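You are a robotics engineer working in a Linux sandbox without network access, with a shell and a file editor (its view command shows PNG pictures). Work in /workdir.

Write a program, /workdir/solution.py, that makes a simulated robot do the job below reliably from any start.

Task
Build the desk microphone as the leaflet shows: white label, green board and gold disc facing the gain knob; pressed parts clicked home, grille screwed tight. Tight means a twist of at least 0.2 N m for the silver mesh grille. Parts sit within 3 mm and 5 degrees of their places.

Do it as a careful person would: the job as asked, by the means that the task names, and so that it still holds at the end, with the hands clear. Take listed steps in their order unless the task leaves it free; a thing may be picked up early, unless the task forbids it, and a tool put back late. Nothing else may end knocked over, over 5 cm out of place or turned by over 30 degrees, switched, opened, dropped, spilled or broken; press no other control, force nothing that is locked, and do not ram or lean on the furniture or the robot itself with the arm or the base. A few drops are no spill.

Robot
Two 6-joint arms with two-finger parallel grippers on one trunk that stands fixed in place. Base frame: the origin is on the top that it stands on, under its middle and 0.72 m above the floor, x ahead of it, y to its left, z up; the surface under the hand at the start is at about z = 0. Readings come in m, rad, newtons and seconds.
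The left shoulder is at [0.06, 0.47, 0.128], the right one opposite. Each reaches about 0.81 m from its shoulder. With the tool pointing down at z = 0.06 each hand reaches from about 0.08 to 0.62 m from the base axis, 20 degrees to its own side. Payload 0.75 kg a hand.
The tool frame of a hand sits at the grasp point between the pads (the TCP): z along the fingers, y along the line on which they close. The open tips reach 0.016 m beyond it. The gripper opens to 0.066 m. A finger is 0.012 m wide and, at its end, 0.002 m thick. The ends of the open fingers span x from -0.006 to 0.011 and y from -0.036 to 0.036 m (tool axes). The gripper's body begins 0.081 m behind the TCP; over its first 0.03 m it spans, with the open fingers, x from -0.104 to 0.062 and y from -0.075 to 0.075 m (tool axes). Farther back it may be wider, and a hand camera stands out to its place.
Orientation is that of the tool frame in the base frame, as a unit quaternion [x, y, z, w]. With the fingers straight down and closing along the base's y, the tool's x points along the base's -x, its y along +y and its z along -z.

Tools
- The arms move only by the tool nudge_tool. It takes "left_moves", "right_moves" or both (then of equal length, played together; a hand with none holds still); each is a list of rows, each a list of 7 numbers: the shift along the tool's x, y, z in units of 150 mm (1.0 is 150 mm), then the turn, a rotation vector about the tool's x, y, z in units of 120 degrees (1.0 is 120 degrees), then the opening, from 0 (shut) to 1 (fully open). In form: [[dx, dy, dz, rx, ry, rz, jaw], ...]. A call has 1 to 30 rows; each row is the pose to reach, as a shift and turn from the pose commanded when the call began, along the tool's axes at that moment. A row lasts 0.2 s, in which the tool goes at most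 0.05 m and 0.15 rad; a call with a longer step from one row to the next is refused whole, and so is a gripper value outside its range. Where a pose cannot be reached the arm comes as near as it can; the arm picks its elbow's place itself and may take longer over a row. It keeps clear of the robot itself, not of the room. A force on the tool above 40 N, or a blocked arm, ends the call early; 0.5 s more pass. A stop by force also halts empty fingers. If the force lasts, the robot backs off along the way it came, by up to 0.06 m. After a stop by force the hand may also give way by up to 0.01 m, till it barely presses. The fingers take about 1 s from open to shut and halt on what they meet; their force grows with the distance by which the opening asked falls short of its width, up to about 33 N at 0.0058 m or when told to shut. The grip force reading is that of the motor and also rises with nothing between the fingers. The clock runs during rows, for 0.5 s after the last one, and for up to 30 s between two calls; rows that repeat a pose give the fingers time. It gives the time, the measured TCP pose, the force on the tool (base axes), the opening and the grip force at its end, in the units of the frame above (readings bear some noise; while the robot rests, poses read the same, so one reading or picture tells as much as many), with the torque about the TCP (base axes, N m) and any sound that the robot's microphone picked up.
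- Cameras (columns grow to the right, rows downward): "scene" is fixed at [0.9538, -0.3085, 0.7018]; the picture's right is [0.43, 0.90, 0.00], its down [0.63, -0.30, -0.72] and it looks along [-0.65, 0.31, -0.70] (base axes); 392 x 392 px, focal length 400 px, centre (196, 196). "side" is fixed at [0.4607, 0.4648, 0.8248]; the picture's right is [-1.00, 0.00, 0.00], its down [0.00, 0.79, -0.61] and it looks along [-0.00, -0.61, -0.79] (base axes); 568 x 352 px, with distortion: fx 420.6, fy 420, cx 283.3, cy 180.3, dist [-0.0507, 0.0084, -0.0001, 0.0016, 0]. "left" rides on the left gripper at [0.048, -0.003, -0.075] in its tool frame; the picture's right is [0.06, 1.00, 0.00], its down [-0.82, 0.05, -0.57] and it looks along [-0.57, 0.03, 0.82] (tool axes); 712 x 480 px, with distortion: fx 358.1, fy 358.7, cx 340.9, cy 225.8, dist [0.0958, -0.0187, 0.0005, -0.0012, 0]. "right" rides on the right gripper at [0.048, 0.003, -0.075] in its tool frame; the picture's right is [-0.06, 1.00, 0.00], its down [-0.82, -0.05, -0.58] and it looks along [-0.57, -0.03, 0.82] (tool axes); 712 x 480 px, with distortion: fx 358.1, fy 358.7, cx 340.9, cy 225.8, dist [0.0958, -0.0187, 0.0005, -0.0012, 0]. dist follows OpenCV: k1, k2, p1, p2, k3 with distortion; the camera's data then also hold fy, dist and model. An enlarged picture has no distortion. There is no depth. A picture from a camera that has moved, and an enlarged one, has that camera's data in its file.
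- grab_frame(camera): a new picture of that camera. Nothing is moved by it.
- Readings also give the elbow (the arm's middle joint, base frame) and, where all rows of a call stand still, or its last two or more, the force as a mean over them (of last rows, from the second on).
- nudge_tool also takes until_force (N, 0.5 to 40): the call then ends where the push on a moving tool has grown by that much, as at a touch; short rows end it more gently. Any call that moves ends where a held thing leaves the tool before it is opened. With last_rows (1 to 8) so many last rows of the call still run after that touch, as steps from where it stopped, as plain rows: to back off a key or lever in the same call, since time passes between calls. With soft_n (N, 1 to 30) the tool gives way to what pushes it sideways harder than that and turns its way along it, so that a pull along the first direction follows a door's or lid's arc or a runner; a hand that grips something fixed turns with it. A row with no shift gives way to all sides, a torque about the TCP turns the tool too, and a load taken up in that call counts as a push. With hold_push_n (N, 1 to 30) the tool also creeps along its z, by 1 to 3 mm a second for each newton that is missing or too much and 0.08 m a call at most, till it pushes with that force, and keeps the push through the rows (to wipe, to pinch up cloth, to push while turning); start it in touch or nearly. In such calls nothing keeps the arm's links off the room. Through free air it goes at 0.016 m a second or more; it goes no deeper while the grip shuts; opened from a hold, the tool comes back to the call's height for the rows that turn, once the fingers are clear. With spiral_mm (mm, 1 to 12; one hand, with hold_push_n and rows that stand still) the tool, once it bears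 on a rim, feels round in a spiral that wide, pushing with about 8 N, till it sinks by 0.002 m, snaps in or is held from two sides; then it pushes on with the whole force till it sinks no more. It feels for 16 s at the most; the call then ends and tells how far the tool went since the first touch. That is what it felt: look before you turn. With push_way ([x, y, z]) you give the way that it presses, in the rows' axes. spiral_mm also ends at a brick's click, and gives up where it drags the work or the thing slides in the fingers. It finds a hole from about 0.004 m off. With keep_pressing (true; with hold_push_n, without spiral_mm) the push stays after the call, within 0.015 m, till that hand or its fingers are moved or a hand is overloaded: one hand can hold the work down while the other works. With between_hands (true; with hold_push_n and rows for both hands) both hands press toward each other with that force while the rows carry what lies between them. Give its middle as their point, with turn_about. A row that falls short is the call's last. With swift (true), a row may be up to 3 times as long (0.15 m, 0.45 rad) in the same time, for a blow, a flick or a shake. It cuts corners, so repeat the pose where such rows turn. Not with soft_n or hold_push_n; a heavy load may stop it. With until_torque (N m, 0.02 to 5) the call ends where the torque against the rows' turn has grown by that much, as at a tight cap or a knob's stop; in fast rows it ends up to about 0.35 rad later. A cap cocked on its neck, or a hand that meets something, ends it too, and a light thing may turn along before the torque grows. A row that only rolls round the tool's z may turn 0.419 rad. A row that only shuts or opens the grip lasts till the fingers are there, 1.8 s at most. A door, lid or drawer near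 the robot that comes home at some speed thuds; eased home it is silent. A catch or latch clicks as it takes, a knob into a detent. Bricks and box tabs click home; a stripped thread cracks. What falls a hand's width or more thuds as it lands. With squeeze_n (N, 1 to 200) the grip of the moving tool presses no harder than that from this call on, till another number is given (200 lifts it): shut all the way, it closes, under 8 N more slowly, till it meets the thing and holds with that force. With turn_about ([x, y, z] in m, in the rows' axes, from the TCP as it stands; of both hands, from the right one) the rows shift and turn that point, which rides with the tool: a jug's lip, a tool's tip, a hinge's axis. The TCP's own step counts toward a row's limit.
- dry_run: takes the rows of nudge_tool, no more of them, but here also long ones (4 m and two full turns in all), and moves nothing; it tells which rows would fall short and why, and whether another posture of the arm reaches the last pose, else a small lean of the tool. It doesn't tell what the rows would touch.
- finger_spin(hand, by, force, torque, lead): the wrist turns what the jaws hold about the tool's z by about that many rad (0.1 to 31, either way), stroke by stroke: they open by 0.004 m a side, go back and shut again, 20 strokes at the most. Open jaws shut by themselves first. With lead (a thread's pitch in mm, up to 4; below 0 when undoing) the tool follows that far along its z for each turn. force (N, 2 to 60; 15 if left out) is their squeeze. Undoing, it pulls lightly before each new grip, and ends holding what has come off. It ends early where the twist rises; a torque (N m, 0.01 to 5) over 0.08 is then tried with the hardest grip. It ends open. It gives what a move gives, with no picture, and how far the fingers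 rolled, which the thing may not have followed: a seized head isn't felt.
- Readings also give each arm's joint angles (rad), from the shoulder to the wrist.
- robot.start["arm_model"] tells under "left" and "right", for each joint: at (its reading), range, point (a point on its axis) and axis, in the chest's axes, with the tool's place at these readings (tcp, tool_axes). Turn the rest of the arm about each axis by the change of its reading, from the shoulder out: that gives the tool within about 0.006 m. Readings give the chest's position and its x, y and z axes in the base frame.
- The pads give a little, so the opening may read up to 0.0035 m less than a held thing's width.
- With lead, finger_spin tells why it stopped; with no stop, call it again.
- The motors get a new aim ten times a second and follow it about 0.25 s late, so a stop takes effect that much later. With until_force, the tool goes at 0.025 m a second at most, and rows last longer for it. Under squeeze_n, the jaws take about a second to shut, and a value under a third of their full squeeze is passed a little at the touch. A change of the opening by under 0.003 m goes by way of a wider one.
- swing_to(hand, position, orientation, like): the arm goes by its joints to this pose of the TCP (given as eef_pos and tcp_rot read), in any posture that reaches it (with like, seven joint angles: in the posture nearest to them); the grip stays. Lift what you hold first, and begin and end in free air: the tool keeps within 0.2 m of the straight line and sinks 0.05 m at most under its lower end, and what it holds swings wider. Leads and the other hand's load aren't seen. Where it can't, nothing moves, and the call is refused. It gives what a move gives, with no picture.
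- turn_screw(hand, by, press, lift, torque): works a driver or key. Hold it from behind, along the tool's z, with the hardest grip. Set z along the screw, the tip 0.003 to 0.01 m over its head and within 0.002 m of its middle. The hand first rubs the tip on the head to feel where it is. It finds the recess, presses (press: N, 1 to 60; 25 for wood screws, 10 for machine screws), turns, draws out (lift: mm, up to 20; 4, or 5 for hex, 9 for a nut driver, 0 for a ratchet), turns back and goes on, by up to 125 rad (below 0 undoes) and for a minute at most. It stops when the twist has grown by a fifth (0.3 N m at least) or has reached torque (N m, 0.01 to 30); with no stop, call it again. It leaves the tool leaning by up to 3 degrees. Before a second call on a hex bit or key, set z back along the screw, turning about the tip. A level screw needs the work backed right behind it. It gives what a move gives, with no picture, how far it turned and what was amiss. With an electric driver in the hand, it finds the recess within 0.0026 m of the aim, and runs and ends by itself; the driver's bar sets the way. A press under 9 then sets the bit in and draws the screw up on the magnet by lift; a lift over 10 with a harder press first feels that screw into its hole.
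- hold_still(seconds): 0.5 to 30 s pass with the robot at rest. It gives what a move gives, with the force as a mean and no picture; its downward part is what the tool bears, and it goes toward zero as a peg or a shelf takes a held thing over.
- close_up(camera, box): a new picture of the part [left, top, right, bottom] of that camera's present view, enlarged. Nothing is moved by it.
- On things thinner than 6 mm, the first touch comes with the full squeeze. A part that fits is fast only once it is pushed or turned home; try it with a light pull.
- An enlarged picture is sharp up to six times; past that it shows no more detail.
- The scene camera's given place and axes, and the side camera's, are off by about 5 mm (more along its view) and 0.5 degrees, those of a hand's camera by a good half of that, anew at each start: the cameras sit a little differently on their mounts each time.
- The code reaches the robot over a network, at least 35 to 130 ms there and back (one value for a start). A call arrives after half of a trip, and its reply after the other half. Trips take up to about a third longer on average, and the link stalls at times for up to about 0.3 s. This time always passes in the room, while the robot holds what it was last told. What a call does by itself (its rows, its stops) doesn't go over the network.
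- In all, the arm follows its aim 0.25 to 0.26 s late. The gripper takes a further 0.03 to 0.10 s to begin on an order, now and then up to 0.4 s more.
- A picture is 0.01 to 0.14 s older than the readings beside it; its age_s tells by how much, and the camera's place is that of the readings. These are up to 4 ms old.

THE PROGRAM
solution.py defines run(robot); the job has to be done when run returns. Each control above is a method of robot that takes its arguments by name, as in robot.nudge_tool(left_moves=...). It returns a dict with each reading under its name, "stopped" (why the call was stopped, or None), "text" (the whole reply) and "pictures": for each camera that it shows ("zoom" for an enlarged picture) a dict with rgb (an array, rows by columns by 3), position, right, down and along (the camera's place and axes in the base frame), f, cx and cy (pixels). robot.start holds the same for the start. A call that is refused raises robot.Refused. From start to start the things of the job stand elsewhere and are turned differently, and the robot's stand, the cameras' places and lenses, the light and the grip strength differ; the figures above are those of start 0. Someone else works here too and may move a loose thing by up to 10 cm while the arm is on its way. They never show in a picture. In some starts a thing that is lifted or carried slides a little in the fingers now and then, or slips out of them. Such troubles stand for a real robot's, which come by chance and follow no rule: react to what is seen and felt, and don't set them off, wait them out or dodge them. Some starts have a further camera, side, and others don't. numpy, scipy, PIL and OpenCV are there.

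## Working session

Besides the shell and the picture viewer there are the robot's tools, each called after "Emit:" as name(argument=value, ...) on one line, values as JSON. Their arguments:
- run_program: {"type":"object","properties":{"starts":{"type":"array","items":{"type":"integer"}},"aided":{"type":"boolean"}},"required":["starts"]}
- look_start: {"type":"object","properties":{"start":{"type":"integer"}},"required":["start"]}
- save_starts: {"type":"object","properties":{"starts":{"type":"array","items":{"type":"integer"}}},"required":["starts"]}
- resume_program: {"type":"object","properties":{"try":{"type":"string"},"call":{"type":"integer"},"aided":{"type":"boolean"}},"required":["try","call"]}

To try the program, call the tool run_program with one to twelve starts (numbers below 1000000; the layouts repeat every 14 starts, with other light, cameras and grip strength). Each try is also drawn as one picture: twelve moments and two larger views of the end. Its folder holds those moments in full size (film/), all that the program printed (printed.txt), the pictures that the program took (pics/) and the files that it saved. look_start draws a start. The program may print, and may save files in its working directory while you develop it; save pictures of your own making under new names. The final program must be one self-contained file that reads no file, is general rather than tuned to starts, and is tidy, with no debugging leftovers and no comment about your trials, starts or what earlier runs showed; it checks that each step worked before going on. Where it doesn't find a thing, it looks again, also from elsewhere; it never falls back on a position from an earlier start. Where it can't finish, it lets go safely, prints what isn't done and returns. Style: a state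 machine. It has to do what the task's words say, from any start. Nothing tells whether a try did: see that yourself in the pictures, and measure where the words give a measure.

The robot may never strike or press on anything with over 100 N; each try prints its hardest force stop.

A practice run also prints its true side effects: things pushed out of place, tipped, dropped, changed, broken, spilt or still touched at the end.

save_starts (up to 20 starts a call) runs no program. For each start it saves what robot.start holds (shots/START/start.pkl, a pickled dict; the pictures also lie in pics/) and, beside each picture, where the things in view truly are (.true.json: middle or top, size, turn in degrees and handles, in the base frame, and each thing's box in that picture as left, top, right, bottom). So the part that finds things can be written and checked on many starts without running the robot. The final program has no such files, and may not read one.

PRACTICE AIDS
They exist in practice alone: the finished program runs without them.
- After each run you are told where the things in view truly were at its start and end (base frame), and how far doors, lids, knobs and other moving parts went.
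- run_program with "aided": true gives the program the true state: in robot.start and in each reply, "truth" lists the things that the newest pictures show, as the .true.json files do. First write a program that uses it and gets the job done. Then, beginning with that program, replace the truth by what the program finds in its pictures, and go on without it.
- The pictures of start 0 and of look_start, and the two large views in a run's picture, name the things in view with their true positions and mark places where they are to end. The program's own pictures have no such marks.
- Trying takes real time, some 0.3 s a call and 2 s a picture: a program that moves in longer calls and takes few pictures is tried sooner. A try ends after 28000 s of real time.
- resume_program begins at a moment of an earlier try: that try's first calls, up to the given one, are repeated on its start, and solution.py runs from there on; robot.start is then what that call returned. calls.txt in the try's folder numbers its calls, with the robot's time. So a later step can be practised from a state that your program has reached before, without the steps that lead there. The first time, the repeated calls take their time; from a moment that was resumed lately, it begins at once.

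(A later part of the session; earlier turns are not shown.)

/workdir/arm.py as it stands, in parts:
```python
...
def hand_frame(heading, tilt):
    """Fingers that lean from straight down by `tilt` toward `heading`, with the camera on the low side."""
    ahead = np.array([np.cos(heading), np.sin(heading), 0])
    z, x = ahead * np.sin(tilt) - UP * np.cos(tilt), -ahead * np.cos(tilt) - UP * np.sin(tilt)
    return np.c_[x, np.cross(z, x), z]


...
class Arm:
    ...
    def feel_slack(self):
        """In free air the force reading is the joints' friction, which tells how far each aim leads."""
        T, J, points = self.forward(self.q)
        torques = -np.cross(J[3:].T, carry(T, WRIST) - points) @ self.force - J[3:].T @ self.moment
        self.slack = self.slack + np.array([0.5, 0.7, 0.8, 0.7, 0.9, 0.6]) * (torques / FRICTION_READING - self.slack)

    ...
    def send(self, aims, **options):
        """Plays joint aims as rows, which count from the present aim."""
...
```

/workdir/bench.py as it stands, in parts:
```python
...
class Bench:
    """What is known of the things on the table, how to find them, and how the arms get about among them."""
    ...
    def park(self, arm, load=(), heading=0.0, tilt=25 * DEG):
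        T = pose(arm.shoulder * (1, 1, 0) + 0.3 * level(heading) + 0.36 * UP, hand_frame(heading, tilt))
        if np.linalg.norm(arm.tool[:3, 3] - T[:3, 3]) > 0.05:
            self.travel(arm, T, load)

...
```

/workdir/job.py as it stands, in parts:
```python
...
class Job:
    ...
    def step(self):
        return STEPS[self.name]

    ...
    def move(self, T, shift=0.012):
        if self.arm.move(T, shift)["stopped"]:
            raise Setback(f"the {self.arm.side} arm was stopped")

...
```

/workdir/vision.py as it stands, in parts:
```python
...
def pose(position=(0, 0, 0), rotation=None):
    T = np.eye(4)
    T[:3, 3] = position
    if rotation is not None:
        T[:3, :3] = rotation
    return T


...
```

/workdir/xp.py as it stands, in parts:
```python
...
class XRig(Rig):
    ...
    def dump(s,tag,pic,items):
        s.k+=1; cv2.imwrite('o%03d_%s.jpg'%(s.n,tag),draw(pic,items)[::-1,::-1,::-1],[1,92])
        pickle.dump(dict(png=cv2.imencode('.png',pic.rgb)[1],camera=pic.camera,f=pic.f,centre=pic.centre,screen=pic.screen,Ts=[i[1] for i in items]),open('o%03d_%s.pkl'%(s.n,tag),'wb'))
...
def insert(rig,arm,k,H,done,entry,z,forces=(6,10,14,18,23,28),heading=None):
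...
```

```bash
cd /workdir && grep -v "^    [0-9]* \(identify\|refit_held\|measure\|follow_up\)" runs/026_start0/log.txt | cut -c1-170 | head -300
```

```text
0 t0 STATE search ['knob'] None
30 t10 STATE choose ['knob'] None
    32 calibrate s0.74 n318 d -0.5 -2.2 -1.1 0.0 -0.3 0.1
    33 discover s0.73 n297 d -2.9 -20.6 -8.8 -3.4 -1.1 4.1
33 t37 STATE approach ['knob'] right
    35 discover s0.48 n182 d -0.9 -1.5 3.2 -0.1 0.2 -0.1
35 t41 STATE grasp ['knob'] right
51 t58 STATE carry ['knob'] right
    54 discover s0.66 n214 d 0.3 -0.2 -1.4 0.2 -0.2 0.7
54 t62 STATE align ['knob'] right
  REL 0.2 0.3 13.8 -0.3 -0.1 0.0 F [-3. -4. -1.] w 0.0166 true z 14 xy [1. 0.] tilt 0
  REL -0.4 -2.0 14.3 -1.0 0.1 0.0 F [ 1.  2. -0.] w 0.0166 true z 14 xy [-0. -2.] tilt 1
  REL -0.1 -1.9 14.2 -1.1 0.0 0.0 F [2. 2. 1.] w 0.0166 true z 14 xy [-0. -2.] tilt 1
67 t75 STATE enter ['knob'] right
  REL -0.4 -0.9 6.3 -0.3 0.3 0.0 F [-5. -6.  5.] w 0.0166 true z 6 xy [-1. -1.] tilt 0
  REL 0.0 0.5 5.2 0.0 0.2 -0.0 F [-2. -2. -0.] w 0.0166 true z 5 xy [0. 1.] tilt 0
  REL 0.1 0.6 1.5 0.6 0.1 -0.0 F [-3. -4.  1.] w 0.0166 true z 1 xy [0. 1.] tilt 1
73 t82 STATE press ['knob'] right
      SAID 74 heard: snap
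  REL 0.2 -0.0 -0.0 0.3 0.0 -0.0 F [2. 3. 5.] w 0.0166 true z -1 xy [ 0. -0.] tilt 1
75 t84 STATE release ['knob'] right
79 t92 STATE inspect ['knob'] right
    80 discover s0.75 n272 d -0.5 -0.2 -0.4 0.1 -0.0 -0.4
    81 seated s0.80 n292 d -0.1 -0.1 0.2 0.0 -0.1 0.0
    81 seated s0.52 n160 d -0.2 -0.4 0.8 0.1 0.0 0.0
81 t92 STATE choose ['knob'] right
81 t92 STATE advance ['knob'] right
81 t92 STATE choose ['mount'] right
81 t92 STATE approach ['mount'] right
    83 discover s0.63 n834 d 0.9 -1.0 1.3 0.1 -0.2 -0.2
83 t96 STATE grasp ['mount'] right
      TRUTH 84 black shock mount [0.446, -0.186, 0.023] -> [0.506, -0.14, 0.023] yaw 136.0 134.0 tilt 0
  SETBACK the camera has lost the shock mount
85 t99 STATE recover ['mount'] right
89 t106 STATE choose ['mount'] right
89 t106 STATE approach ['mount'] right
    91 discover s0.01 n794 d 11.0 8.0 2.9 0.6 -0.7 -0.0
    92 discover s0.62 n416 d 59.7 46.6 0.3 0.1 -0.3 -1.8
  SETBACK the shock mount has shifted
92 t108 STATE recover ['mount'] right
96 t115 STATE choose ['mount'] right
96 t115 STATE approach ['mount'] right
    98 discover s0.65 n810 d -0.2 -1.9 -0.7 -0.3 0.1 0.1
98 t118 STATE grasp ['mount'] right
113 t135 STATE carry ['mount'] right
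    116 discover s0.80 n76 d -0.5 -0.5 -2.0 -0.2 0.7 0.1
116 t140 STATE align ['mount'] right
  REL -0.3 -0.6 16.6 -0.8 0.3 -1.0 F [ 1.  2. -0.] w 0.0569 true z 16 xy [-1. -1.] tilt 0
118 t143 STATE enter ['mount'] right
  REL 0.3 -0.3 9.2 -0.2 0.3 -1.0 F [-2. -0.  7.] w 0.0569 true z 8 xy [-0. -1.] tilt 0
  REL 1.2 1.4 6.5 0.4 -0.1 -1.0 F [2. 4. 3.] w 0.0569 true z 5 xy [0. 0.] tilt 1
122 t148 STATE press ['mount'] right
  REL 1.2 1.6 2.5 0.7 -0.1 -1.1 F [-1. -4. -0.] w 0.0569 true z 1 xy [0. 0.] tilt 1
      SAID 125 heard: snap
  REL 0.9 1.2 0.6 -0.5 0.4 -0.9 F [ 0.  4. 16.] w 0.0569 true z 0 xy [0. 0.] tilt 0
126 t153 STATE release ['mount'] right
130 t161 STATE inspect ['mount'] right
    131 discover s0.59 n721 d -1.6 -0.3 0.1 -0.2 0.1 -0.0
    132 seated s0.71 n140 d 0.8 0.1 -1.0 0.0 -0.1 0.2
    132 seated s0.61 n687 d -0.5 -0.1 0.9 -0.0 -0.2 0.1
132 t161 STATE choose ['mount'] right
132 t161 STATE advance ['mount'] right
132 t161 STATE choose ['chassis'] right
132 t161 STATE approach ['chassis'] right
    134 discover s0.60 n680 d 2.3 0.1 2.5 0.3 -0.4 0.6
134 t165 STATE grasp ['chassis'] right
150 t183 STATE carry ['chassis'] right
    153 discover s0.80 n110 d 0.2 0.3 -2.0 -0.5 -0.1 0.0
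153 t187 STATE align ['chassis'] right
  REL 0.1 -1.1 13.6 -0.9 0.1 -0.1 F [2. 5. 2.] w 0.0389 true z 13 xy [-0. -1.] tilt 0
  REL -1.1 -0.0 12.5 -0.7 0.3 -0.2 F [-1. -2. -2.] w 0.0389 true z 13 xy [-1. -1.] tilt 0
  REL -0.1 -1.0 15.0 -0.8 0.2 0.4 F [-2. -2. -1.] w 0.0389 true z 15 xy [-0. -1.] tilt 0
169 t204 STATE enter ['chassis'] right
  REL -1.3 -1.5 11.8 -0.5 0.5 0.2 F [-5. -5.  7.] w 0.0389 true z 12 xy [-1. -2.] tilt 0
  REL -1.3 -1.6 11.7 -1.1 0.5 0.3 F [-5. -7. -2.] w 0.0389 true z 12 xy [-1. -2.] tilt 1
  REL -1.2 -1.8 11.5 -1.2 0.5 0.1 F [-5. -7.  2.] w 0.0389 true z 11 xy [-0. -1.] tilt 1
  REL -1.2 -2.0 11.2 -1.9 0.5 0.1 F [-6. -6.  7.] w 0.0389 true z 11 xy [-1. -1.] tilt 1
  SETBACK the chassis has caught on a rim
177 t215 STATE recover ['chassis'] right
178 t218 STATE choose ['chassis'] right
178 t218 STATE carry ['chassis'] right
    181 discover s0.84 n116 d -0.7 0.0 -0.6 -0.2 -0.3 0.0
181 t220 STATE align ['chassis'] right
  REL 0.6 -0.4 14.0 -0.6 -0.0 -0.1 F [-2. -3. -2.] w 0.0389 true z 14 xy [1. 1.] tilt 0
183 t223 STATE enter ['chassis'] right
  REL 0.2 -0.3 5.5 0.1 0.1 -0.1 F [-1. -0.  2.] w 0.0389 true z 5 xy [ 1. -1.] tilt 1
185 t226 STATE press ['chassis'] right
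  REL 0.1 -0.0 1.2 0.5 0.1 -0.2 F [1. 1. 4.] w 0.0389 true z 1 xy [ 1. -1.] tilt 1
      SAID 188 heard: snap
  REL -0.0 -0.2 -0.2 0.0 0.1 -0.2 F [ 3.  5. 15.] w 0.0389 true z -0 xy [0. 0.] tilt 0
189 t230 STATE release ['chassis'] right
193 t238 STATE inspect ['chassis'] right
    194 discover s0.59 n632 d -0.8 -0.3 0.6 -0.2 -0.0 -0.0
    195 seated s0.70 n150 d 0.2 0.2 -0.1 -0.1 0.2 -0.0
    195 seated s0.59 n557 d 0.1 0.1 0.2 0.4 -0.4 -0.0
195 t238 STATE choose ['chassis'] right
195 t238 STATE advance ['chassis'] right
195 t238 STATE choose ['tube'] right
195 t238 STATE approach ['tube'] right
    197 discover s0.69 n402 d 2.7 0.9 1.3 0.1 -0.0 -0.0
197 t244 STATE grasp ['tube'] right
208 t257 STATE carry ['tube'] right
    211 discover s0.55 n101 d 1.5 1.4 -0.5 -0.5 0.4 0.4
211 t261 STATE align ['tube'] right
  REL 0.6 -0.4 71.8 -0.3 0.2 0.0 F [1. 2. 1.] w 0.0456 true z 71 xy [ 1. -1.] tilt 0
  REL -0.7 0.1 71.7 0.1 -0.4 0.0 F [-5. -5. -3.] w 0.0456 true z 71 xy [0. 0.] tilt 0
220 t271 STATE enter ['tube'] right
  REL -0.3 -1.4 67.9 0.4 -0.3 0.0 F [-2. -3.  6.] w 0.0456 true z 67 xy [-0. -1.] tilt 0
  REL -0.5 0.8 64.0 1.6 0.3 -0.0 F [4. 5. 3.] w 0.0456 true z 63 xy [0. 0.] tilt 1
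224 t276 STATE align ['tube'] right
  REL -0.2 -0.5 46.8 -1.1 0.3 0.0 F [ 1.  2. -0.] w 0.0456 true z 46 xy [0. 0.] tilt 1
  REL 0.1 -1.0 27.2 -0.9 -0.4 0.0 F [-0.  0.  2.] w 0.0456 true z 27 xy [-0. -1.] tilt 1
  REL -0.0 -1.2 15.1 -1.1 0.0 0.0 F [-2. -2. -1.] w 0.0456 true z 15 xy [ 1. -1.] tilt 1
  REL -0.0 -1.1 15.1 -1.2 0.2 0.0 F [-1. -0. -0.] w 0.0456 true z 15 xy [ 1. -1.] tilt 1
233 t287 STATE enter ['tube'] right
  REL -0.1 -0.3 0.2 0.2 0.4 -0.0 F [-5. -8.  3.] w 0.0456 true z 0 xy [ 1. -1.] tilt 0
235 t290 STATE press ['tube'] right
  REL -0.1 -0.4 0.1 0.1 0.2 -0.0 F [ 2.  2. 10.] w 0.0456 true z 0 xy [ 1. -1.] tilt 0
237 t293 STATE release ['tube'] right
241 t301 STATE inspect ['tube'] right
    242 discover s0.53 n720 d 1.0 0.9 0.3 -0.2 0.1 0.3
    243 seated s0.56 n480 d -0.3 -0.4 0.2 0.1 -0.1 0.0
    243 seated s0.68 n235 d 0.5 0.6 -0.2 -0.1 0.0 0.0
243 t301 STATE choose ['tube'] right
243 t301 STATE advance ['tube'] right
243 t301 STATE choose ['ring'] right
    246 calibrate s0.79 n327 d -1.9 -2.1 -3.2 -0.0 0.2 -0.3
    247 discover s0.59 n645 d -0.7 5.5 -7.4 2.3 -0.6 -1.9
247 t312 STATE approach ['ring'] left
    249 discover s0.58 n526 d -0.0 -5.2 2.1 -0.4 0.1 -0.3
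249 t318 STATE grasp ['ring'] left
265 t335 STATE carry ['ring'] left
    268 discover s0.48 n386 d -0.0 1.6 0.4 0.1 -0.2 2.0
268 t342 STATE align ['ring'] left
  REL -0.6 -1.2 21.0 0.3 -0.0 0.0 F [ 5. -8.  3.] w 0.0476 true z 21 xy [-1. -2.] tilt 0
  REL -0.9 -0.8 19.2 0.2 0.1 -0.0 F [ 11. -17.   3.] w 0.0476 true z 19 xy [-0. -1.] tilt 0
  REL -1.0 -0.9 18.7 0.3 0.3 -0.0 F [ 2. -4.  3.] w 0.0476 true z 18 xy [-1. -2.] tilt 1
  REL 0.9 0.0 16.5 0.4 -0.5 0.0 F [-2.  3. -2.] w 0.0476 true z 16 xy [ 1. -0.] tilt 0
  REL -0.3 -0.9 19.1 0.0 0.2 -0.0 F [-2.  4. -2.] w 0.0476 true z 19 xy [-0. -1.] tilt 0
294 t370 STATE enter ['ring'] left
  REL -1.0 0.4 16.6 -0.3 -0.1 0.0 F [-3.  6.  1.] w 0.0476 true z 16 xy [-1. -1.] tilt 1
  REL 0.8 0.2 9.8 -1.3 -2.8 0.0 F [-4.  5. -3.] w 0.0475 true z 8 xy [ 1. -1.] tilt 3
298 t374 STATE press ['ring'] left
  REL 0.7 -0.4 0.8 -0.3 -1.2 0.0 F [-7. 12. -2.] w 0.0475 true z -0 xy [0. 0.] tilt 1
  REL 0.2 -0.1 0.3 0.4 0.1 -0.0 F [ 5. -9. 13.] w 0.0475 true z -0 xy [0. 0.] tilt 0
302 t379 STATE release ['ring'] left
306 t387 STATE inspect ['ring'] left
    307 discover s0.56 n537 d -0.4 -0.1 0.1 0.3 -0.3 -1.0
    308 seated s0.51 n332 d 0.3 -0.7 -0.6 0.4 -0.1 -0.1
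    308 seated s0.72 n286 d -0.2 0.4 0.2 -0.7 0.1 -0.0
308 t387 STATE choose ['ring'] left
308 t387 STATE advance ['ring'] left
308 t387 STATE choose ['capsule'] left
309 t394 STATE approach ['capsule'] right
    311 discover s0.45 n275 d -2.7 -0.2 -6.0 0.1 0.1 -0.9
311 t400 STATE grasp ['capsule'] right
324 t414 STATE carry ['capsule'] right
    327 discover s0.56 n445 d -1.4 -1.3 3.8 -0.1 -0.3 0.0
327 t418 STATE align ['capsule'] right
  REL 1.3 1.5 16.5 -0.5 0.5 -0.8 F [ 0. -0.  1.] w 0.0285 true z 18 xy [2. 3.] tilt 1
  REL -0.3 -0.2 16.0 -0.6 0.6 1.0 F [1. 2. 0.] w 0.0285 true z 18 xy [0. 1.] tilt 1
  REL -0.7 0.0 13.8 -0.6 0.2 0.2 F [-1. -3. -2.] w 0.0285 true z 16 xy [-1.  2.] tilt 1
  REL 0.9 0.3 12.5 -0.5 -0.1 0.4 F [2. 3. 1.] w 0.0285 true z 14 xy [1. 2.] tilt 1
  REL -0.5 -0.2 12.5 -0.6 -0.1 -0.2 F [ 0. -1.  0.] w 0.0285 true z 14 xy [-1.  2.] tilt 1
353 t445 STATE enter ['capsule'] right
  REL -1.0 -1.6 4.0 0.1 0.0 -0.3 F [-3. -3.  1.] w 0.0285 true z 6 xy [-1.  1.] tilt 1
355 t447 STATE press ['capsule'] right
  REL -0.4 -2.1 1.3 0.1 -0.0 -0.3 F [-1. -1.  3.] w 0.0285 true z 3 xy [0. 0.] tilt 1
      SAID 358 heard: snap
  REL -0.2 -2.2 -1.7 -1.0 -0.0 -0.6 F [ 4.  6. 11.] w 0.0285 true z 0 xy [0. 0.] tilt 1
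359 t452 STATE release ['capsule'] right
363 t460 STATE inspect ['capsule'] right
    364 discover s0.44 n463 d -0.5 0.7 1.5 0.2 -0.1 1.1
    365 seated s0.54 n283 d -0.1 -0.1 0.1 0.3 0.1 0.0
    365 seated s0.49 n228 d 0.9 0.7 -1.5 -0.9 0.3 -1.5
365 t460 STATE choose ['capsule'] right
365 t460 STATE advance ['capsule'] right
365 t460 STATE choose ['grille'] right
365 t460 STATE approach ['grille'] right
    368 discover s0.54 n422 d -3.8 -1.5 -3.1 -0.0 0.1 0.2
368 t470 STATE grasp ['grille'] right
380 t483 STATE carry ['grille'] right
    383 discover s0.50 n219 d 0.9 0.3 1.9 0.5 -0.1 -0.0
383 t488 STATE align ['grille'] right
  REL -1.7 2.0 55.6 -1.0 -0.5 0.0 F [ 1. -1.  0.] w 0.0455 true z 55 xy [-1.  1.] tilt 1
  REL -0.6 1.2 56.6 -1.3 -0.3 0.0 F [-2. -1. -2.] w 0.0455 true z 56 xy [-1.  1.] tilt 1
388 t494 STATE enter ['grille'] right
  REL -0.1 -1.6 42.0 0.0 0.1 -0.0 F [-3. -4. -2.] w 0.0455 true z 42 xy [-0. -3.] tilt 1
390 t496 STATE align ['grille'] right
  REL 0.4 -0.7 17.7 -0.2 -0.1 0.0 F [-1. -1. -1.] w 0.0455 true z 18 xy [ 1. -1.] tilt 1
  REL -0.6 0.0 15.0 -0.7 -0.4 0.0 F [ 2.  2. -1.] w 0.0455 true z 15 xy [-1.  1.] tilt 1
  REL -0.3 -0.3 15.3 -0.8 -0.5 0.0 F [-0. -0.  0.] w 0.0455 true z 16 xy [0. 0.] tilt 1
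  REL -0.0 -0.2 14.8 -0.6 -0.5 0.0 F [-1. -1. -1.] w 0.0454 true z 15 xy [1. 1.] tilt 1
  REL -0.6 -0.1 14.6 -0.5 -0.4 0.0 F [-1.  0. -1.] w 0.0454 true z 15 xy [-1.  1.] tilt 1
409 t515 STATE enter ['grille'] right
  REL -0.4 -0.4 2.5 -0.5 -0.5 0.0 F [-2. -3.  1.] w 0.0455 true z 3 xy [0. 0.] tilt 0
411 t518 STATE press ['grille'] right
  REL -0.5 -0.3 2.7 -0.9 -0.5 0.0 F [-0. -1.  3.] w 0.0454 true z 3 xy [0. 0.] tilt 0
413 t520 STATE release ['grille'] right
417 t528 STATE inspect ['grille'] right
    418 discover s0.51 n403 d 0.5 -0.7 -1.1 0.1 -0.2 -0.0
    419 seated s0.61 n75 d -0.7 -0.4 1.6 -0.4 -0.2 -0.0
    419 seated s0.59 n396 d 0.8 0.3 -1.5 0.3 0.2 0.0
419 t528 STATE choose ['grille'] right
419 t528 STATE screw ['grille'] right
    421 discover s0.53 n437 d -1.2 -1.1 -0.0 -0.1 -0.2 0.0
435 t547 STATE turn ['grille'] right
      SAID 469 stopped in row 6 (right hand): the torque grew by the amount asked; the commanded pose is now the measured one
476 t677 STATE check_thread ['grille'] right
    479 discover s0.53 n425 d -0.4 -0.1 0.4 -0.1 -0.2 0.0
    480 seated s0.57 n85 d -0.8 -0.1 1.0 -0.1 -0.1 -0.0
    480 seated s0.61 n378 d 0.9 0.3 -0.9 0.4 -0.2 0.0
480 t681 STATE advance ['grille'] right
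480 t681 STATE choose ['foam'] right
481 t687 STATE approach ['foam'] left
    484 discover s0.84 n250 d -1.1 -3.7 -0.1 0.1 -0.1 0.2
484 t697 STATE grasp ['foam'] left
495 t710 STATE carry ['foam'] left
    499 discover s0.37 n42 d -10.6 -11.7 1.4 -0.4 0.2 -0.5
499 t719 STATE align ['foam'] left
  REL 1.9 1.2 56.5 0.1 0.3 -0.0 F [-7. 12. -5.] w 0.0565 true z 58 xy [ 1. 18.] tilt 1
  REL 1.2 -0.4 53.2 -0.4 0.8 0.0 F [-5.  8. -4.] w 0.0566 true z 55 xy [ 1. 16.] tilt 1
508 t729 STATE enter ['foam'] left
  REL -0.7 1.2 45.0 -0.3 0.1 0.0 F [0. 2. 3.] w 0.0566 true z 47 xy [-1. 18.] tilt 0
  REL -0.2 0.9 44.8 -0.5 0.1 0.0 F [-0. -0.  6.] w 0.0566 true z 47 xy [-1. 18.] tilt 0
  REL 0.3 0.7 44.5 -0.8 0.4 0.0 F [ 2. -3. 12.] w 0.0566 true z 46 xy [-0. 18.] tilt 0
  REL 0.9 0.6 44.5 -1.2 0.3 0.0 F [-1.  3. 15.] w 0.0566 true z 46 xy [ 0. 18.] tilt 1
  SETBACK the foam windscreen has caught on a rim
516 t738 STATE recover ['foam'] left
517 t741 STATE choose ['foam'] left
517 t741 STATE carry ['foam'] left
    520 discover s0.45 n36 d 18.6 -1.7 0.9 -0.2 -0.7 0.5
520 t744 STATE align ['foam'] left
  REL -1.2 -1.5 55.1 0.3 0.9 -0.0 F [ 5. -8.  3.] w 0.0566 true z 57 xy [-15.   4.] tilt 1
  REL 0.4 -0.8 55.8 0.5 0.4 -0.0 F [-5. 10. -4.] w 0.0566 true z 58 xy [-14.   4.] tilt 1
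  REL 1.5 -3.1 46.5 0.7 1.5 -0.0 F [ 5. -9.  4.] w 0.0566 true z 51 xy [-14.   4.] tilt 1
  REL 2.6 -2.8 74.6 0.9 2.4 -0.0 F [ 3. -4.  3.] w 0.0566 true z 78 xy [-12.   5.] tilt 2
  REL 3.8 -2.2 73.8 1.1 2.0 -0.0 F [ 4. -7.  4.] w 0.0566 true z 78 xy [-11.   6.] tilt 2
541 t765 STATE enter ['foam'] left
  REL -0.2 0.6 42.4 0.2 -0.6 0.0 F [-1.  3.  1.] w 0.0566 true z 47 xy [-17.   9.] tilt 1
543 t770 STATE press ['foam'] left
  REL -0.9 0.2 40.9 -0.2 -1.1 0.0 F [-4.  7.  5.] w 0.0566 true z 44 xy [-18.   9.] tilt 2
  REL 0.8 -1.3 40.1 -0.7 -2.3 0.0 F [-4.  7.  5.] w 0.0565 true z 43 xy [-17.   7.] tilt 3
  REL 1.4 -2.1 39.5 -1.3 -3.3 0.0 F [ 3. -4. 11.] w 0.0564 true z 42 xy [-17.   7.] tilt 4
  REL -1.5 -2.9 39.7 -1.5 -3.4 0.0 F [-3.  6.  9.] w 0.0562 true z 42 xy [-18.   7.] tilt 4
  REL -0.2 -3.5 41.2 -0.3 0.0 0.0 F [-1.  1.  8.] w 0.0562 true z 46 xy [-14.   6.] tilt 0
  REL -2.3 -2.6 40.2 -0.9 -0.9 0.0 F [-1.  1.  9.] w 0.0561 true z 41 xy [-18.   7.] tilt 5
  SETBACK the foam windscreen doesn't slide down
555 t786 STATE recover ['foam'] left
556 t789 STATE choose ['foam'] left
556 t789 STATE carry ['foam'] left
    559 discover s0.22 n84 d -4.2 -0.6 1.8 -0.3 -0.0 -0.3
    560 discover s0.26 n112 d -34.5 -30.1 1.3 0.4 0.4 -0.9
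  SETBACK the desk stand isn't where it was
560 t794 STATE recover ['foam'] left
561 t797 STATE choose ['foam'] left
561 t797 STATE search ['foam'] left
576 t803 STATE choose ['foam'] left
576 t803 STATE carry ['foam'] left
    580 discover s0.59 n110 d -1.7 -1.1 -2.7 0.5 0.2 -0.1
580 t816 STATE align ['foam'] left
  REL 1.6 1.6 54.3 -0.6 0.5 0.0 F [-2.  3. -1.] w 0.0559 true z 49 xy [1. 5.] tilt 9
  REL 1.9 0.2 59.0 -0.2 1.0 0.0 F [-7.  6. -3.] w 0.0559 true z 55 xy [2. 2.] tilt 8
589 t827 STATE enter ['foam'] left
  REL 1.0 -3.3 46.7 -6.2 -1.6 0.0 F [-8.  8.  3.] w 0.0559 true z 41 xy [-1.  3.] tilt 7
  REL 0.7 -0.9 44.4 -2.0 -0.6 0.0 F [-1.  2.  6.] w 0.0559 true z 41 xy [-1.  3.] tilt 2
  REL 0.7 -1.1 44.0 -1.8 -1.4 0.0 F [-0.  0. 12.] w 0.0559 true z 40 xy [-2.  2.] tilt 2
  REL 0.9 -1.2 45.1 -2.8 -2.9 0.0 F [ 2. -0. 16.] w 0.0559 true z 39 xy [-3.  3.] tilt 4
  SETBACK the foam windscreen has caught on a rim
597 t837 STATE recover ['foam'] left
597 t837 STATE recover ['foam'] left
598 t840 STATE choose ['foam'] left
598 t840 STATE carry ['foam'] left
598 t840 STATE recover ['foam'] left
      TRUTH 599 microphone desk stand [0.36, -0.074, 0.037] -> [0.359, -0.078, 0.043] yaw 136.0 136.0 tilt 6
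      TRUTH 599 blue body tube [0.36, -0.074, 0.124] -> [0.36, -0.086, 0.13] yaw 162.0 162.0 tilt 6
      TRUTH 599 gold trim ring [0.359, -0.074, 0.154] -> [0.359, -0.089, 0.159] yaw -138.0 -138.0 tilt 6
      TRUTH 599 orange gain knob [0.388, -0.045, 0.032] -> [0.387, -0.048, 0.04] yaw 160.0 160.0 tilt 6
      TRUTH 599 black shock mount [0.36, -0.074, 0.073] -> [0.359, -0.081, 0.079] yaw 137.0 138.0 tilt 6
      TRUTH 599 microphone chassis [0.36, -0.074, 0.126] -> [0.36, -0.087, 0.132] yaw 136.0 137.0 tilt 6
      TRUTH 599 gold microphone capsule [0.36, -0.074, 0.187] -> [0.36, -0.093, 0.192] yaw 137.0 138.0 tilt 6
      TRUTH 599 silver mesh grille [0.36, -0.074, 0.188] -> [0.36, -0.093, 0.193] yaw 74.0 75.0 tilt 6
599 t842 STATE choose ['foam'] left
599 t842 STATE carry ['foam'] left
599 t842 STATE recover ['foam'] left
599 t842 STATE recover ['foam'] left
600 t845 STATE choose ['foam'] left
600 t845 STATE carry ['foam'] left
600 t845 STATE give_up ['foam'] left
600 t845 STATE finish ['foam'] left
      TRUTH 601 microphone desk stand [0.359, -0.078, 0.043] -> [0.36, -0.076, 0.039] yaw 136.0 136.0 tilt 2
      TRUTH 601 blue body tube [0.36, -0.087, 0.13] -> [0.359, -0.079, 0.126] yaw 162.0 162.0 tilt 2
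      TRUTH 601 gold trim ring [0.36, -0.09, 0.159] -> [0.359, -0.08, 0.156] yaw -138.0 -138.0 tilt 2
      TRUTH 601 orange gain knob [0.387, -0.049, 0.04] -> [0.387, -0.047, 0.035] yaw 160.0 160.0 tilt 2
      TRUTH 601 black shock mount [0.36, -0.082, 0.079] -> [0.359, -0.077, 0.075] yaw 138.0 137.0 tilt 2
      TRUTH 601 microphone chassis [0.36, -0.087, 0.132] -> [0.359, -0.079, 0.128] yaw 136.0 136.0 tilt 2
      TRUTH 601 gold microphone capsule [0.36, -0.094, 0.192] -> [0.359, -0.081, 0.189] yaw 137.0 137.0 tilt 2
      TRUTH 601 silver mesh grille [0.36, -0.094, 0.193] -> [0.359, -0.081, 0.19] yaw 74.0 74.0 tilt 2
      SAID 601 stops so far: 1, the hardest at 40 N | stopped in row 5 (left hand): the force on the tool passed its limit at 40 N (the readings are from after the stop);
  SETBACK the left arm was stopped on its way
```

```bash
cd /workdir && awk '/^150 t/,/^189 t/' runs/026_start0/log.txt | cut -c1-150; awk '/^265 t/,/^302 t/' runs/026_start0/log.txt | cut -c1-150; awk '/^324 t/,/^359 t/' runs/026_start0/log.txt | cut -c1-150; sed -n 155,162p runs/026_start0/calls.txt | cut -c1-400; ls runs/026_start0; ls runs/026_start0/pics | sed -n 100,112p
```

```text
150 t183 STATE carry ['chassis'] right
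    152 refit_held s0.54 n629 d 0.1 0.0 -0.0 -0.0 -0.0 -0.2
    153 discover s0.80 n110 d 0.2 0.3 -2.0 -0.5 -0.1 0.0
153 t187 STATE align ['chassis'] right
    155 refit_held s0.57 n633 d -0.0 0.0 -0.0 -0.0 0.0 0.1
    155 measure s0.76 n67 d -0.2 -0.1 0.8 -0.2 0.5 0.0
  REL 0.1 -1.1 13.6 -0.9 0.1 -0.1 F [2. 5. 2.] w 0.0389 true z 13 xy [-0. -1.] tilt 0
    162 refit_held s0.57 n633 d 0.0 0.0 -0.0 0.0 0.0 -0.0
    162 measure s0.74 n76 d 0.0 -0.2 0.1 -0.0 0.0 -0.0
  REL -1.1 -0.0 12.5 -0.7 0.3 -0.2 F [-1. -2. -2.] w 0.0389 true z 13 xy [-1. -1.] tilt 0
    169 refit_held s0.57 n636 d 0.0 0.0 0.0 0.0 0.0 0.0
    169 measure s0.76 n66 d 0.1 -0.0 0.1 0.0 -0.0 0.0
  REL -0.1 -1.0 15.0 -0.8 0.2 0.4 F [-2. -2. -1.] w 0.0389 true z 15 xy [-0. -1.] tilt 0
169 t204 STATE enter ['chassis'] right
    171 refit_held s0.57 n634 d -0.0 -0.0 -0.0 -0.0 0.0 -0.1
    171 measure s0.75 n74 d 0.0 0.1 0.2 0.0 -0.0 -0.0
  REL -1.3 -1.5 11.8 -0.5 0.5 0.2 F [-5. -5.  7.] w 0.0389 true z 12 xy [-1. -2.] tilt 0
    173 refit_held s0.56 n654 d 1.2 1.2 0.0 0.8 -0.8 -0.0
    173 measure s0.73 n82 d -0.1 -0.3 0.1 0.0 -0.0 -0.0
  REL -1.3 -1.6 11.7 -1.1 0.5 0.3 F [-5. -7. -2.] w 0.0389 true z 12 xy [-1. -2.] tilt 1
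    175 refit_held s0.57 n672 d 1.5 1.5 0.0 1.0 -1.0 -0.1
    175 measure s0.73 n95 d -0.1 -0.3 -0.2 0.0 -0.0 0.0
  REL -1.2 -1.8 11.5 -1.2 0.5 0.1 F [-5. -7.  2.] w 0.0389 true z 11 xy [-0. -1.] tilt 1
    177 refit_held s0.57 n712 d 2.3 2.1 0.1 1.5 -1.6 -0.3
    177 measure s0.70 n119 d -0.2 -0.0 0.2 0.1 -0.1 -0.0
  REL -1.2 -2.0 11.2 -1.9 0.5 0.1 F [-6. -6.  7.] w 0.0389 true z 11 xy [-1. -1.] tilt 1
  SETBACK the chassis has caught on a rim
177 t215 STATE recover ['chassis'] right
178 t218 STATE choose ['chassis'] right
178 t218 STATE carry ['chassis'] right
    180 refit_held s0.56 n728 d 0.5 0.5 0.1 0.4 -0.4 -0.1
    181 discover s0.84 n116 d -0.7 0.0 -0.6 -0.2 -0.3 0.0
181 t220 STATE align ['chassis'] right
    183 refit_held s0.56 n728 d 0.0 0.0 0.0 0.0 -0.0 0.1
    183 measure s0.72 n123 d -0.2 -0.5 0.8 0.0 0.3 0.0
  REL 0.6 -0.4 14.0 -0.6 -0.0 -0.1 F [-2. -3. -2.] w 0.0389 true z 14 xy [1. 1.] tilt 0
183 t223 STATE enter ['chassis'] right
    185 refit_held s0.56 n726 d -0.1 -0.0 -0.0 -0.0 0.0 -0.0
    185 measure s0.69 n154 d 0.3 0.0 0.5 -0.2 0.1 0.0
  REL 0.2 -0.3 5.5 0.1 0.1 -0.1 F [-1. -0.  2.] w 0.0389 true z 5 xy [ 1. -1.] tilt 1
185 t226 STATE press ['chassis'] right
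    187 refit_held s0.55 n728 d 0.0 -0.0 0.0 0.0 -0.0 -0.0
    187 measure s0.69 n169 d -0.0 -0.1 -0.0 -0.0 0.0 -0.0
  REL 0.1 -0.0 1.2 0.5 0.1 -0.2 F [1. 1. 4.] w 0.0389 true z 1 xy [ 1. -1.] tilt 1
      SAID 188 heard: snap
    189 refit_held s0.55 n733 d 0.5 0.6 -0.0 0.4 -0.3 -0.1
    189 measure s0.68 n178 d -0.0 -0.0 -0.2 -0.0 0.0 -0.0
  REL -0.0 -0.2 -0.2 0.0 0.1 -0.2 F [ 3.  5. 15.] w 0.0389 true z -0 xy [0. 0.] tilt 0
189 t230 STATE release ['chassis'] right
265 t335 STATE carry ['ring'] left
    267 refit_held s0.76 n731 d 0.0 0.0 -0.3 0.1 -0.1 0.0
    268 discover s0.48 n386 d -0.0 1.6 0.4 0.1 -0.2 2.0
268 t342 STATE align ['ring'] left
    270 refit_held s0.76 n560 d 0.0 -0.0 -0.0 -0.0 0.0 -0.0
    270 measure s0.47 n398 d 0.5 -0.4 -0.2 0.1 -0.4 0.4
  REL -0.6 -1.2 21.0 0.3 -0.0 0.0 F [ 5. -8.  3.] w 0.0476 true z 21 xy [-1. -2.] tilt 0
    277 refit_held s0.75 n561 d -0.0 0.0 -0.0 0.0 -0.0 -0.0
    277 measure s0.47 n397 d 0.2 -0.2 -0.0 -0.0 -0.0 0.2
  REL -0.9 -0.8 19.2 0.2 0.1 -0.0 F [ 11. -17.   3.] w 0.0476 true z 19 xy [-0. -1.] tilt 0
    284 refit_held s0.75 n558 d 0.0 0.0 0.0 -0.0 -0.0 0.0
    284 measure s0.48 n393 d -0.3 0.1 -0.0 -0.0 -0.0 0.1
  REL -1.0 -0.9 18.7 0.3 0.3 -0.0 F [ 2. -4.  3.] w 0.0476 true z 18 xy [-1. -2.] tilt 1
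    291 refit_held s0.74 n521 d -0.0 0.0 0.0 -0.0 0.0 -0.0
    291 measure s0.49 n379 d 0.1 0.4 0.1 -0.2 -0.0 0.1
  REL 0.9 0.0 16.5 0.4 -0.5 0.0 F [-2.  3. -2.] w 0.0476 true z 16 xy [ 1. -0.] tilt 0
    294 refit_held s0.75 n560 d -0.0 -0.0 -0.0 -0.0 -0.0 -0.0
    294 measure s0.47 n389 d 0.1 -0.3 0.0 0.2 0.0 0.0
  REL -0.3 -0.9 19.1 0.0 0.2 -0.0 F [-2.  4. -2.] w 0.0476 true z 19 xy [-0. -1.] tilt 0
294 t370 STATE enter ['ring'] left
    296 refit_held s0.75 n550 d -0.0 0.1 0.0 0.5 0.2 0.0
    296 measure s0.48 n374 d 0.0 -0.1 -0.2 0.1 0.0 0.0
  REL -1.0 0.4 16.6 -0.3 -0.1 0.0 F [-3.  6.  1.] w 0.0476 true z 16 xy [-1. -1.] tilt 1
    298 refit_held s0.76 n466 d -0.1 0.3 0.1 1.8 0.7 0.0
    298 measure s0.46 n382 d -0.1 0.5 0.2 -0.3 -0.0 0.0
  REL 0.8 0.2 9.8 -1.3 -2.8 0.0 F [-4.  5. -3.] w 0.0475 true z 8 xy [ 1. -1.] tilt 3
298 t374 STATE press ['ring'] left
    300 refit_held s0.72 n302 d 0.1 -0.3 -0.1 -1.8 -0.7 -0.0
    300 measure s0.41 n342 d -0.4 -0.1 -0.0 0.7 0.2 -0.1
  REL 0.7 -0.4 0.8 -0.3 -1.2 0.0 F [-7. 12. -2.] w 0.0475 true z -0 xy [0. 0.] tilt 1
    302 refit_held s0.72 n293 d -0.0 -0.0 0.0 -0.4 -0.2 -0.0
    302 measure s0.42 n329 d 0.5 -0.2 -0.1 0.2 -0.0 -0.3
  REL 0.2 -0.1 0.3 0.4 0.1 -0.0 F [ 5. -9. 13.] w 0.0475 true z -0 xy [0. 0.] tilt 0
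302 t379 STATE release ['ring'] left
324 t414 STATE carry ['capsule'] right
    326 refit_held s0.43 n320 d -0.1 0.1 -0.0 0.1 0.2 -0.1
    327 discover s0.56 n445 d -1.4 -1.3 3.8 -0.1 -0.3 0.0
327 t418 STATE align ['capsule'] right
    329 refit_held s0.46 n268 d 0.1 -0.0 0.1 0.0 -0.3 0.1
    329 measure s0.51 n254 d -0.1 0.1 -0.0 0.7 0.0 1.0
  REL 1.3 1.5 16.5 -0.5 0.5 -0.8 F [ 0. -0.  1.] w 0.0285 true z 18 xy [2. 3.] tilt 1
    334 refit_held s0.47 n265 d -0.0 0.0 -0.0 -0.0 -0.0 -0.1
    334 measure s0.53 n239 d 0.2 0.1 -0.1 0.4 0.1 -0.9
  REL -0.3 -0.2 16.0 -0.6 0.6 1.0 F [1. 2. 0.] w 0.0285 true z 18 xy [0. 1.] tilt 1
    341 refit_held s0.48 n262 d 0.0 -0.0 0.0 -0.0 -0.1 -0.0
    341 measure s0.53 n249 d 0.1 -0.1 -0.4 0.1 0.0 -0.2
  REL -0.7 0.0 13.8 -0.6 0.2 0.2 F [-1. -3. -2.] w 0.0285 true z 16 xy [-1.  2.] tilt 1
    348 refit_held s0.48 n261 d 0.0 -0.0 0.0 0.0 0.0 0.1
    348 measure s0.54 n252 d -0.3 0.1 0.3 0.1 -0.0 -0.2
  REL 0.9 0.3 12.5 -0.5 -0.1 0.4 F [2. 3. 1.] w 0.0285 true z 14 xy [1. 2.] tilt 1
    353 refit_held s0.49 n261 d -0.0 -0.0 -0.0 -0.0 -0.0 0.0
    353 measure s0.54 n247 d 0.2 -0.1 -0.0 0.0 0.0 -0.1
  REL -0.5 -0.2 12.5 -0.6 -0.1 -0.2 F [ 0. -1.  0.] w 0.0285 true z 14 xy [-1.  2.] tilt 1
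353 t445 STATE enter ['capsule'] right
    355 refit_held s0.50 n245 d 0.0 0.0 -0.0 0.1 -0.0 -0.1
    355 measure s0.50 n255 d 0.1 -0.1 -0.2 0.0 0.0 -0.0
  REL -1.0 -1.6 4.0 0.1 0.0 -0.3 F [-3. -3.  1.] w 0.0285 true z 6 xy [-1.  1.] tilt 1
355 t447 STATE press ['capsule'] right
    357 refit_held s0.50 n237 d 0.0 0.0 0.0 0.0 -0.1 -0.0
    357 measure s0.50 n257 d 0.1 0.3 0.1 -0.1 0.0 0.0
  REL -0.4 -2.1 1.3 0.1 -0.0 -0.3 F [-1. -1.  3.] w 0.0285 true z 3 xy [0. 0.] tilt 1
      SAID 358 heard: snap
    359 refit_held s0.51 n210 d 0.3 0.3 0.2 1.2 -1.1 -0.2
    359 measure s0.47 n281 d 0.2 -0.5 0.0 -0.0 -0.0 -0.0
  REL -0.2 -2.2 -1.7 -1.0 -0.0 -0.6 F [ 4.  6. 11.] w 0.0285 true z 0 xy [0. 0.] tilt 1
359 t452 STATE release ['capsule'] right
155 190.6 s close_up
156 192.4 s nudge_tool
157 193.4 s nudge_tool
158 194.5 s nudge_tool
159 195.5 s nudge_tool
160 196.5 s nudge_tool
161 197.5 s nudge_tool
162 197.6 s close_up
calls.txt
film
film.png
log.txt
o
pics
printed.txt
solution.py
st
096_zoom.png
098_zoom.json
098_zoom.png
101_zoom.json
101_zoom.png
108_zoom.json
108_zoom.png
109_zoom.json
109_zoom.png
116_zoom.json
116_zoom.png
119_zoom.json
119_zoom.png
```

```bash
cd /workdir && cat > xp2.py <<'EOF'
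from job import *
import time, pickle
def run(robot):
    rig=Rig(robot); arm=rig.arms['right']; L=[]; rng=np.random.default_rng(1)
    real=rig.call
    def call(name,**k):
        t=time.time(); r=real(name,**k); L.append(dict(tag=call.tag,dt=time.time()-t,t=r.get('time_s'),rows=len(k.get('right_moves',[])),q=arm.q.copy(),aim=arm.q+arm.slack,F=arm.force,M=arm.moment,p=r.get('right_eef_pos'),qr=r.get('right_joint angles'),pics=list(r['pictures']),want=call.want)); return r
    call.tag='go'; call.want=None; rig.call=call
    b=Bench(rig); b.park(rig.arms['left'])
    arm.move(pose((0.36,-0.07,0.28),hand_frame(55*DEG,20*DEG)))
    for j in (BEND,TWIST,WAIST):
        call.tag='ramp%d'%j
        for s in [1]*8+[-1]*10:
            arm.send([arm.q+arm.slack+np.eye(6)[j]*s*0.06*DEG]*2)
    P=np.array([.2,.65,.46,.13,.2,.16])*DEG
    def dither(c,hi=1.5,lo=0.5,n=8,rep=2):
        return arm.send([c+P*a*(-1)**k for k,a in enumerate(np.linspace(hi,lo,n)) for _ in range(rep)]+[c])
    for tag,kw in (('d2',{}),('d1',dict(hi=2,lo=.6,n=10,rep=1))):
        call.tag=tag; c=arm.q+arm.slack; c0=c.copy()
        for i in range(10):
            c=c0+rng.uniform(-.3,.3,6)*DEG*(i>1); call.want=c; dither(c,**kw)
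    call.tag='step'
    for i in range(10):
        ch=np.r_[0,0,0,rng.uniform(-.4,.4,2),0]*DEG; call.want=arm.q+ch; arm.step(ch); arm.feel_slack()
    pickle.dump(L,open('L.pkl','wb'))
EOF
cat > solution.py <<'EOF'
import sys; sys.path.insert(0,'/workdir')
import xp2
def run(robot): xp2.run(robot)
EOF
```

```text
(no output)
```

Emit:
run_program(starts=[0], aided=true)

```text
start 0: the program ran to its end; ended at 143 s after 86 calls; force stops 0; side effects: none; picture: runs/027_start0/film.png
truly, at the start (base frame, m): microphone desk stand middle [0.36, -0.074, 0.037], turned 136.0 degrees; blue body tube middle [0.584, -0.18, 0.032], turned 136.0 degrees; gold trim ring middle [0.315, 0.081, 0.012], turned 136.0 degrees; red foam windscreen middle [0.247, 0.148, 0.036], turned 136.0 degrees; orange gain knob middle [0.509, -0.107, 0.014], turned 136.0 degrees; black shock mount middle [0.446, -0.186, 0.023], turned 136.0 degrees; microphone chassis middle [0.514, -0.252, 0.056], turned 136.0 degrees; gold microphone capsule middle [0.246, 0.01, 0.027], turned 136.0 degrees; silver mesh grille middle [0.178, 0.076, 0.036], turned 136.0 degrees; leaflet middle [0.2, -0.284, 0.133], turned 129.0 degrees; microphone kit board middle [0.388, -0.045, 0.004], turned 136.0 degrees
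truly, at the end (base frame, m): microphone desk stand middle [0.36, -0.074, 0.037], turned 136.0 degrees; blue body tube middle [0.584, -0.18, 0.032], turned 136.0 degrees; gold trim ring middle [0.315, 0.081, 0.012], turned 136.0 degrees; red foam windscreen middle [0.247, 0.148, 0.036], turned 136.0 degrees; orange gain knob middle [0.509, -0.107, 0.014], turned 136.0 degrees; black shock mount middle [0.446, -0.186, 0.023], turned 136.0 degrees; microphone chassis middle [0.514, -0.252, 0.056], turned 136.0 degrees; gold microphone capsule middle [0.246, 0.01, 0.027], turned 136.0 degrees; silver mesh grille middle [0.178, 0.076, 0.036], turned 136.0 degrees; microphone kit board middle [0.388, -0.045, 0.004], turned 136.0 degrees; leaflet middle [0.2, -0.284, 0.133], turned 129.0 degrees
```

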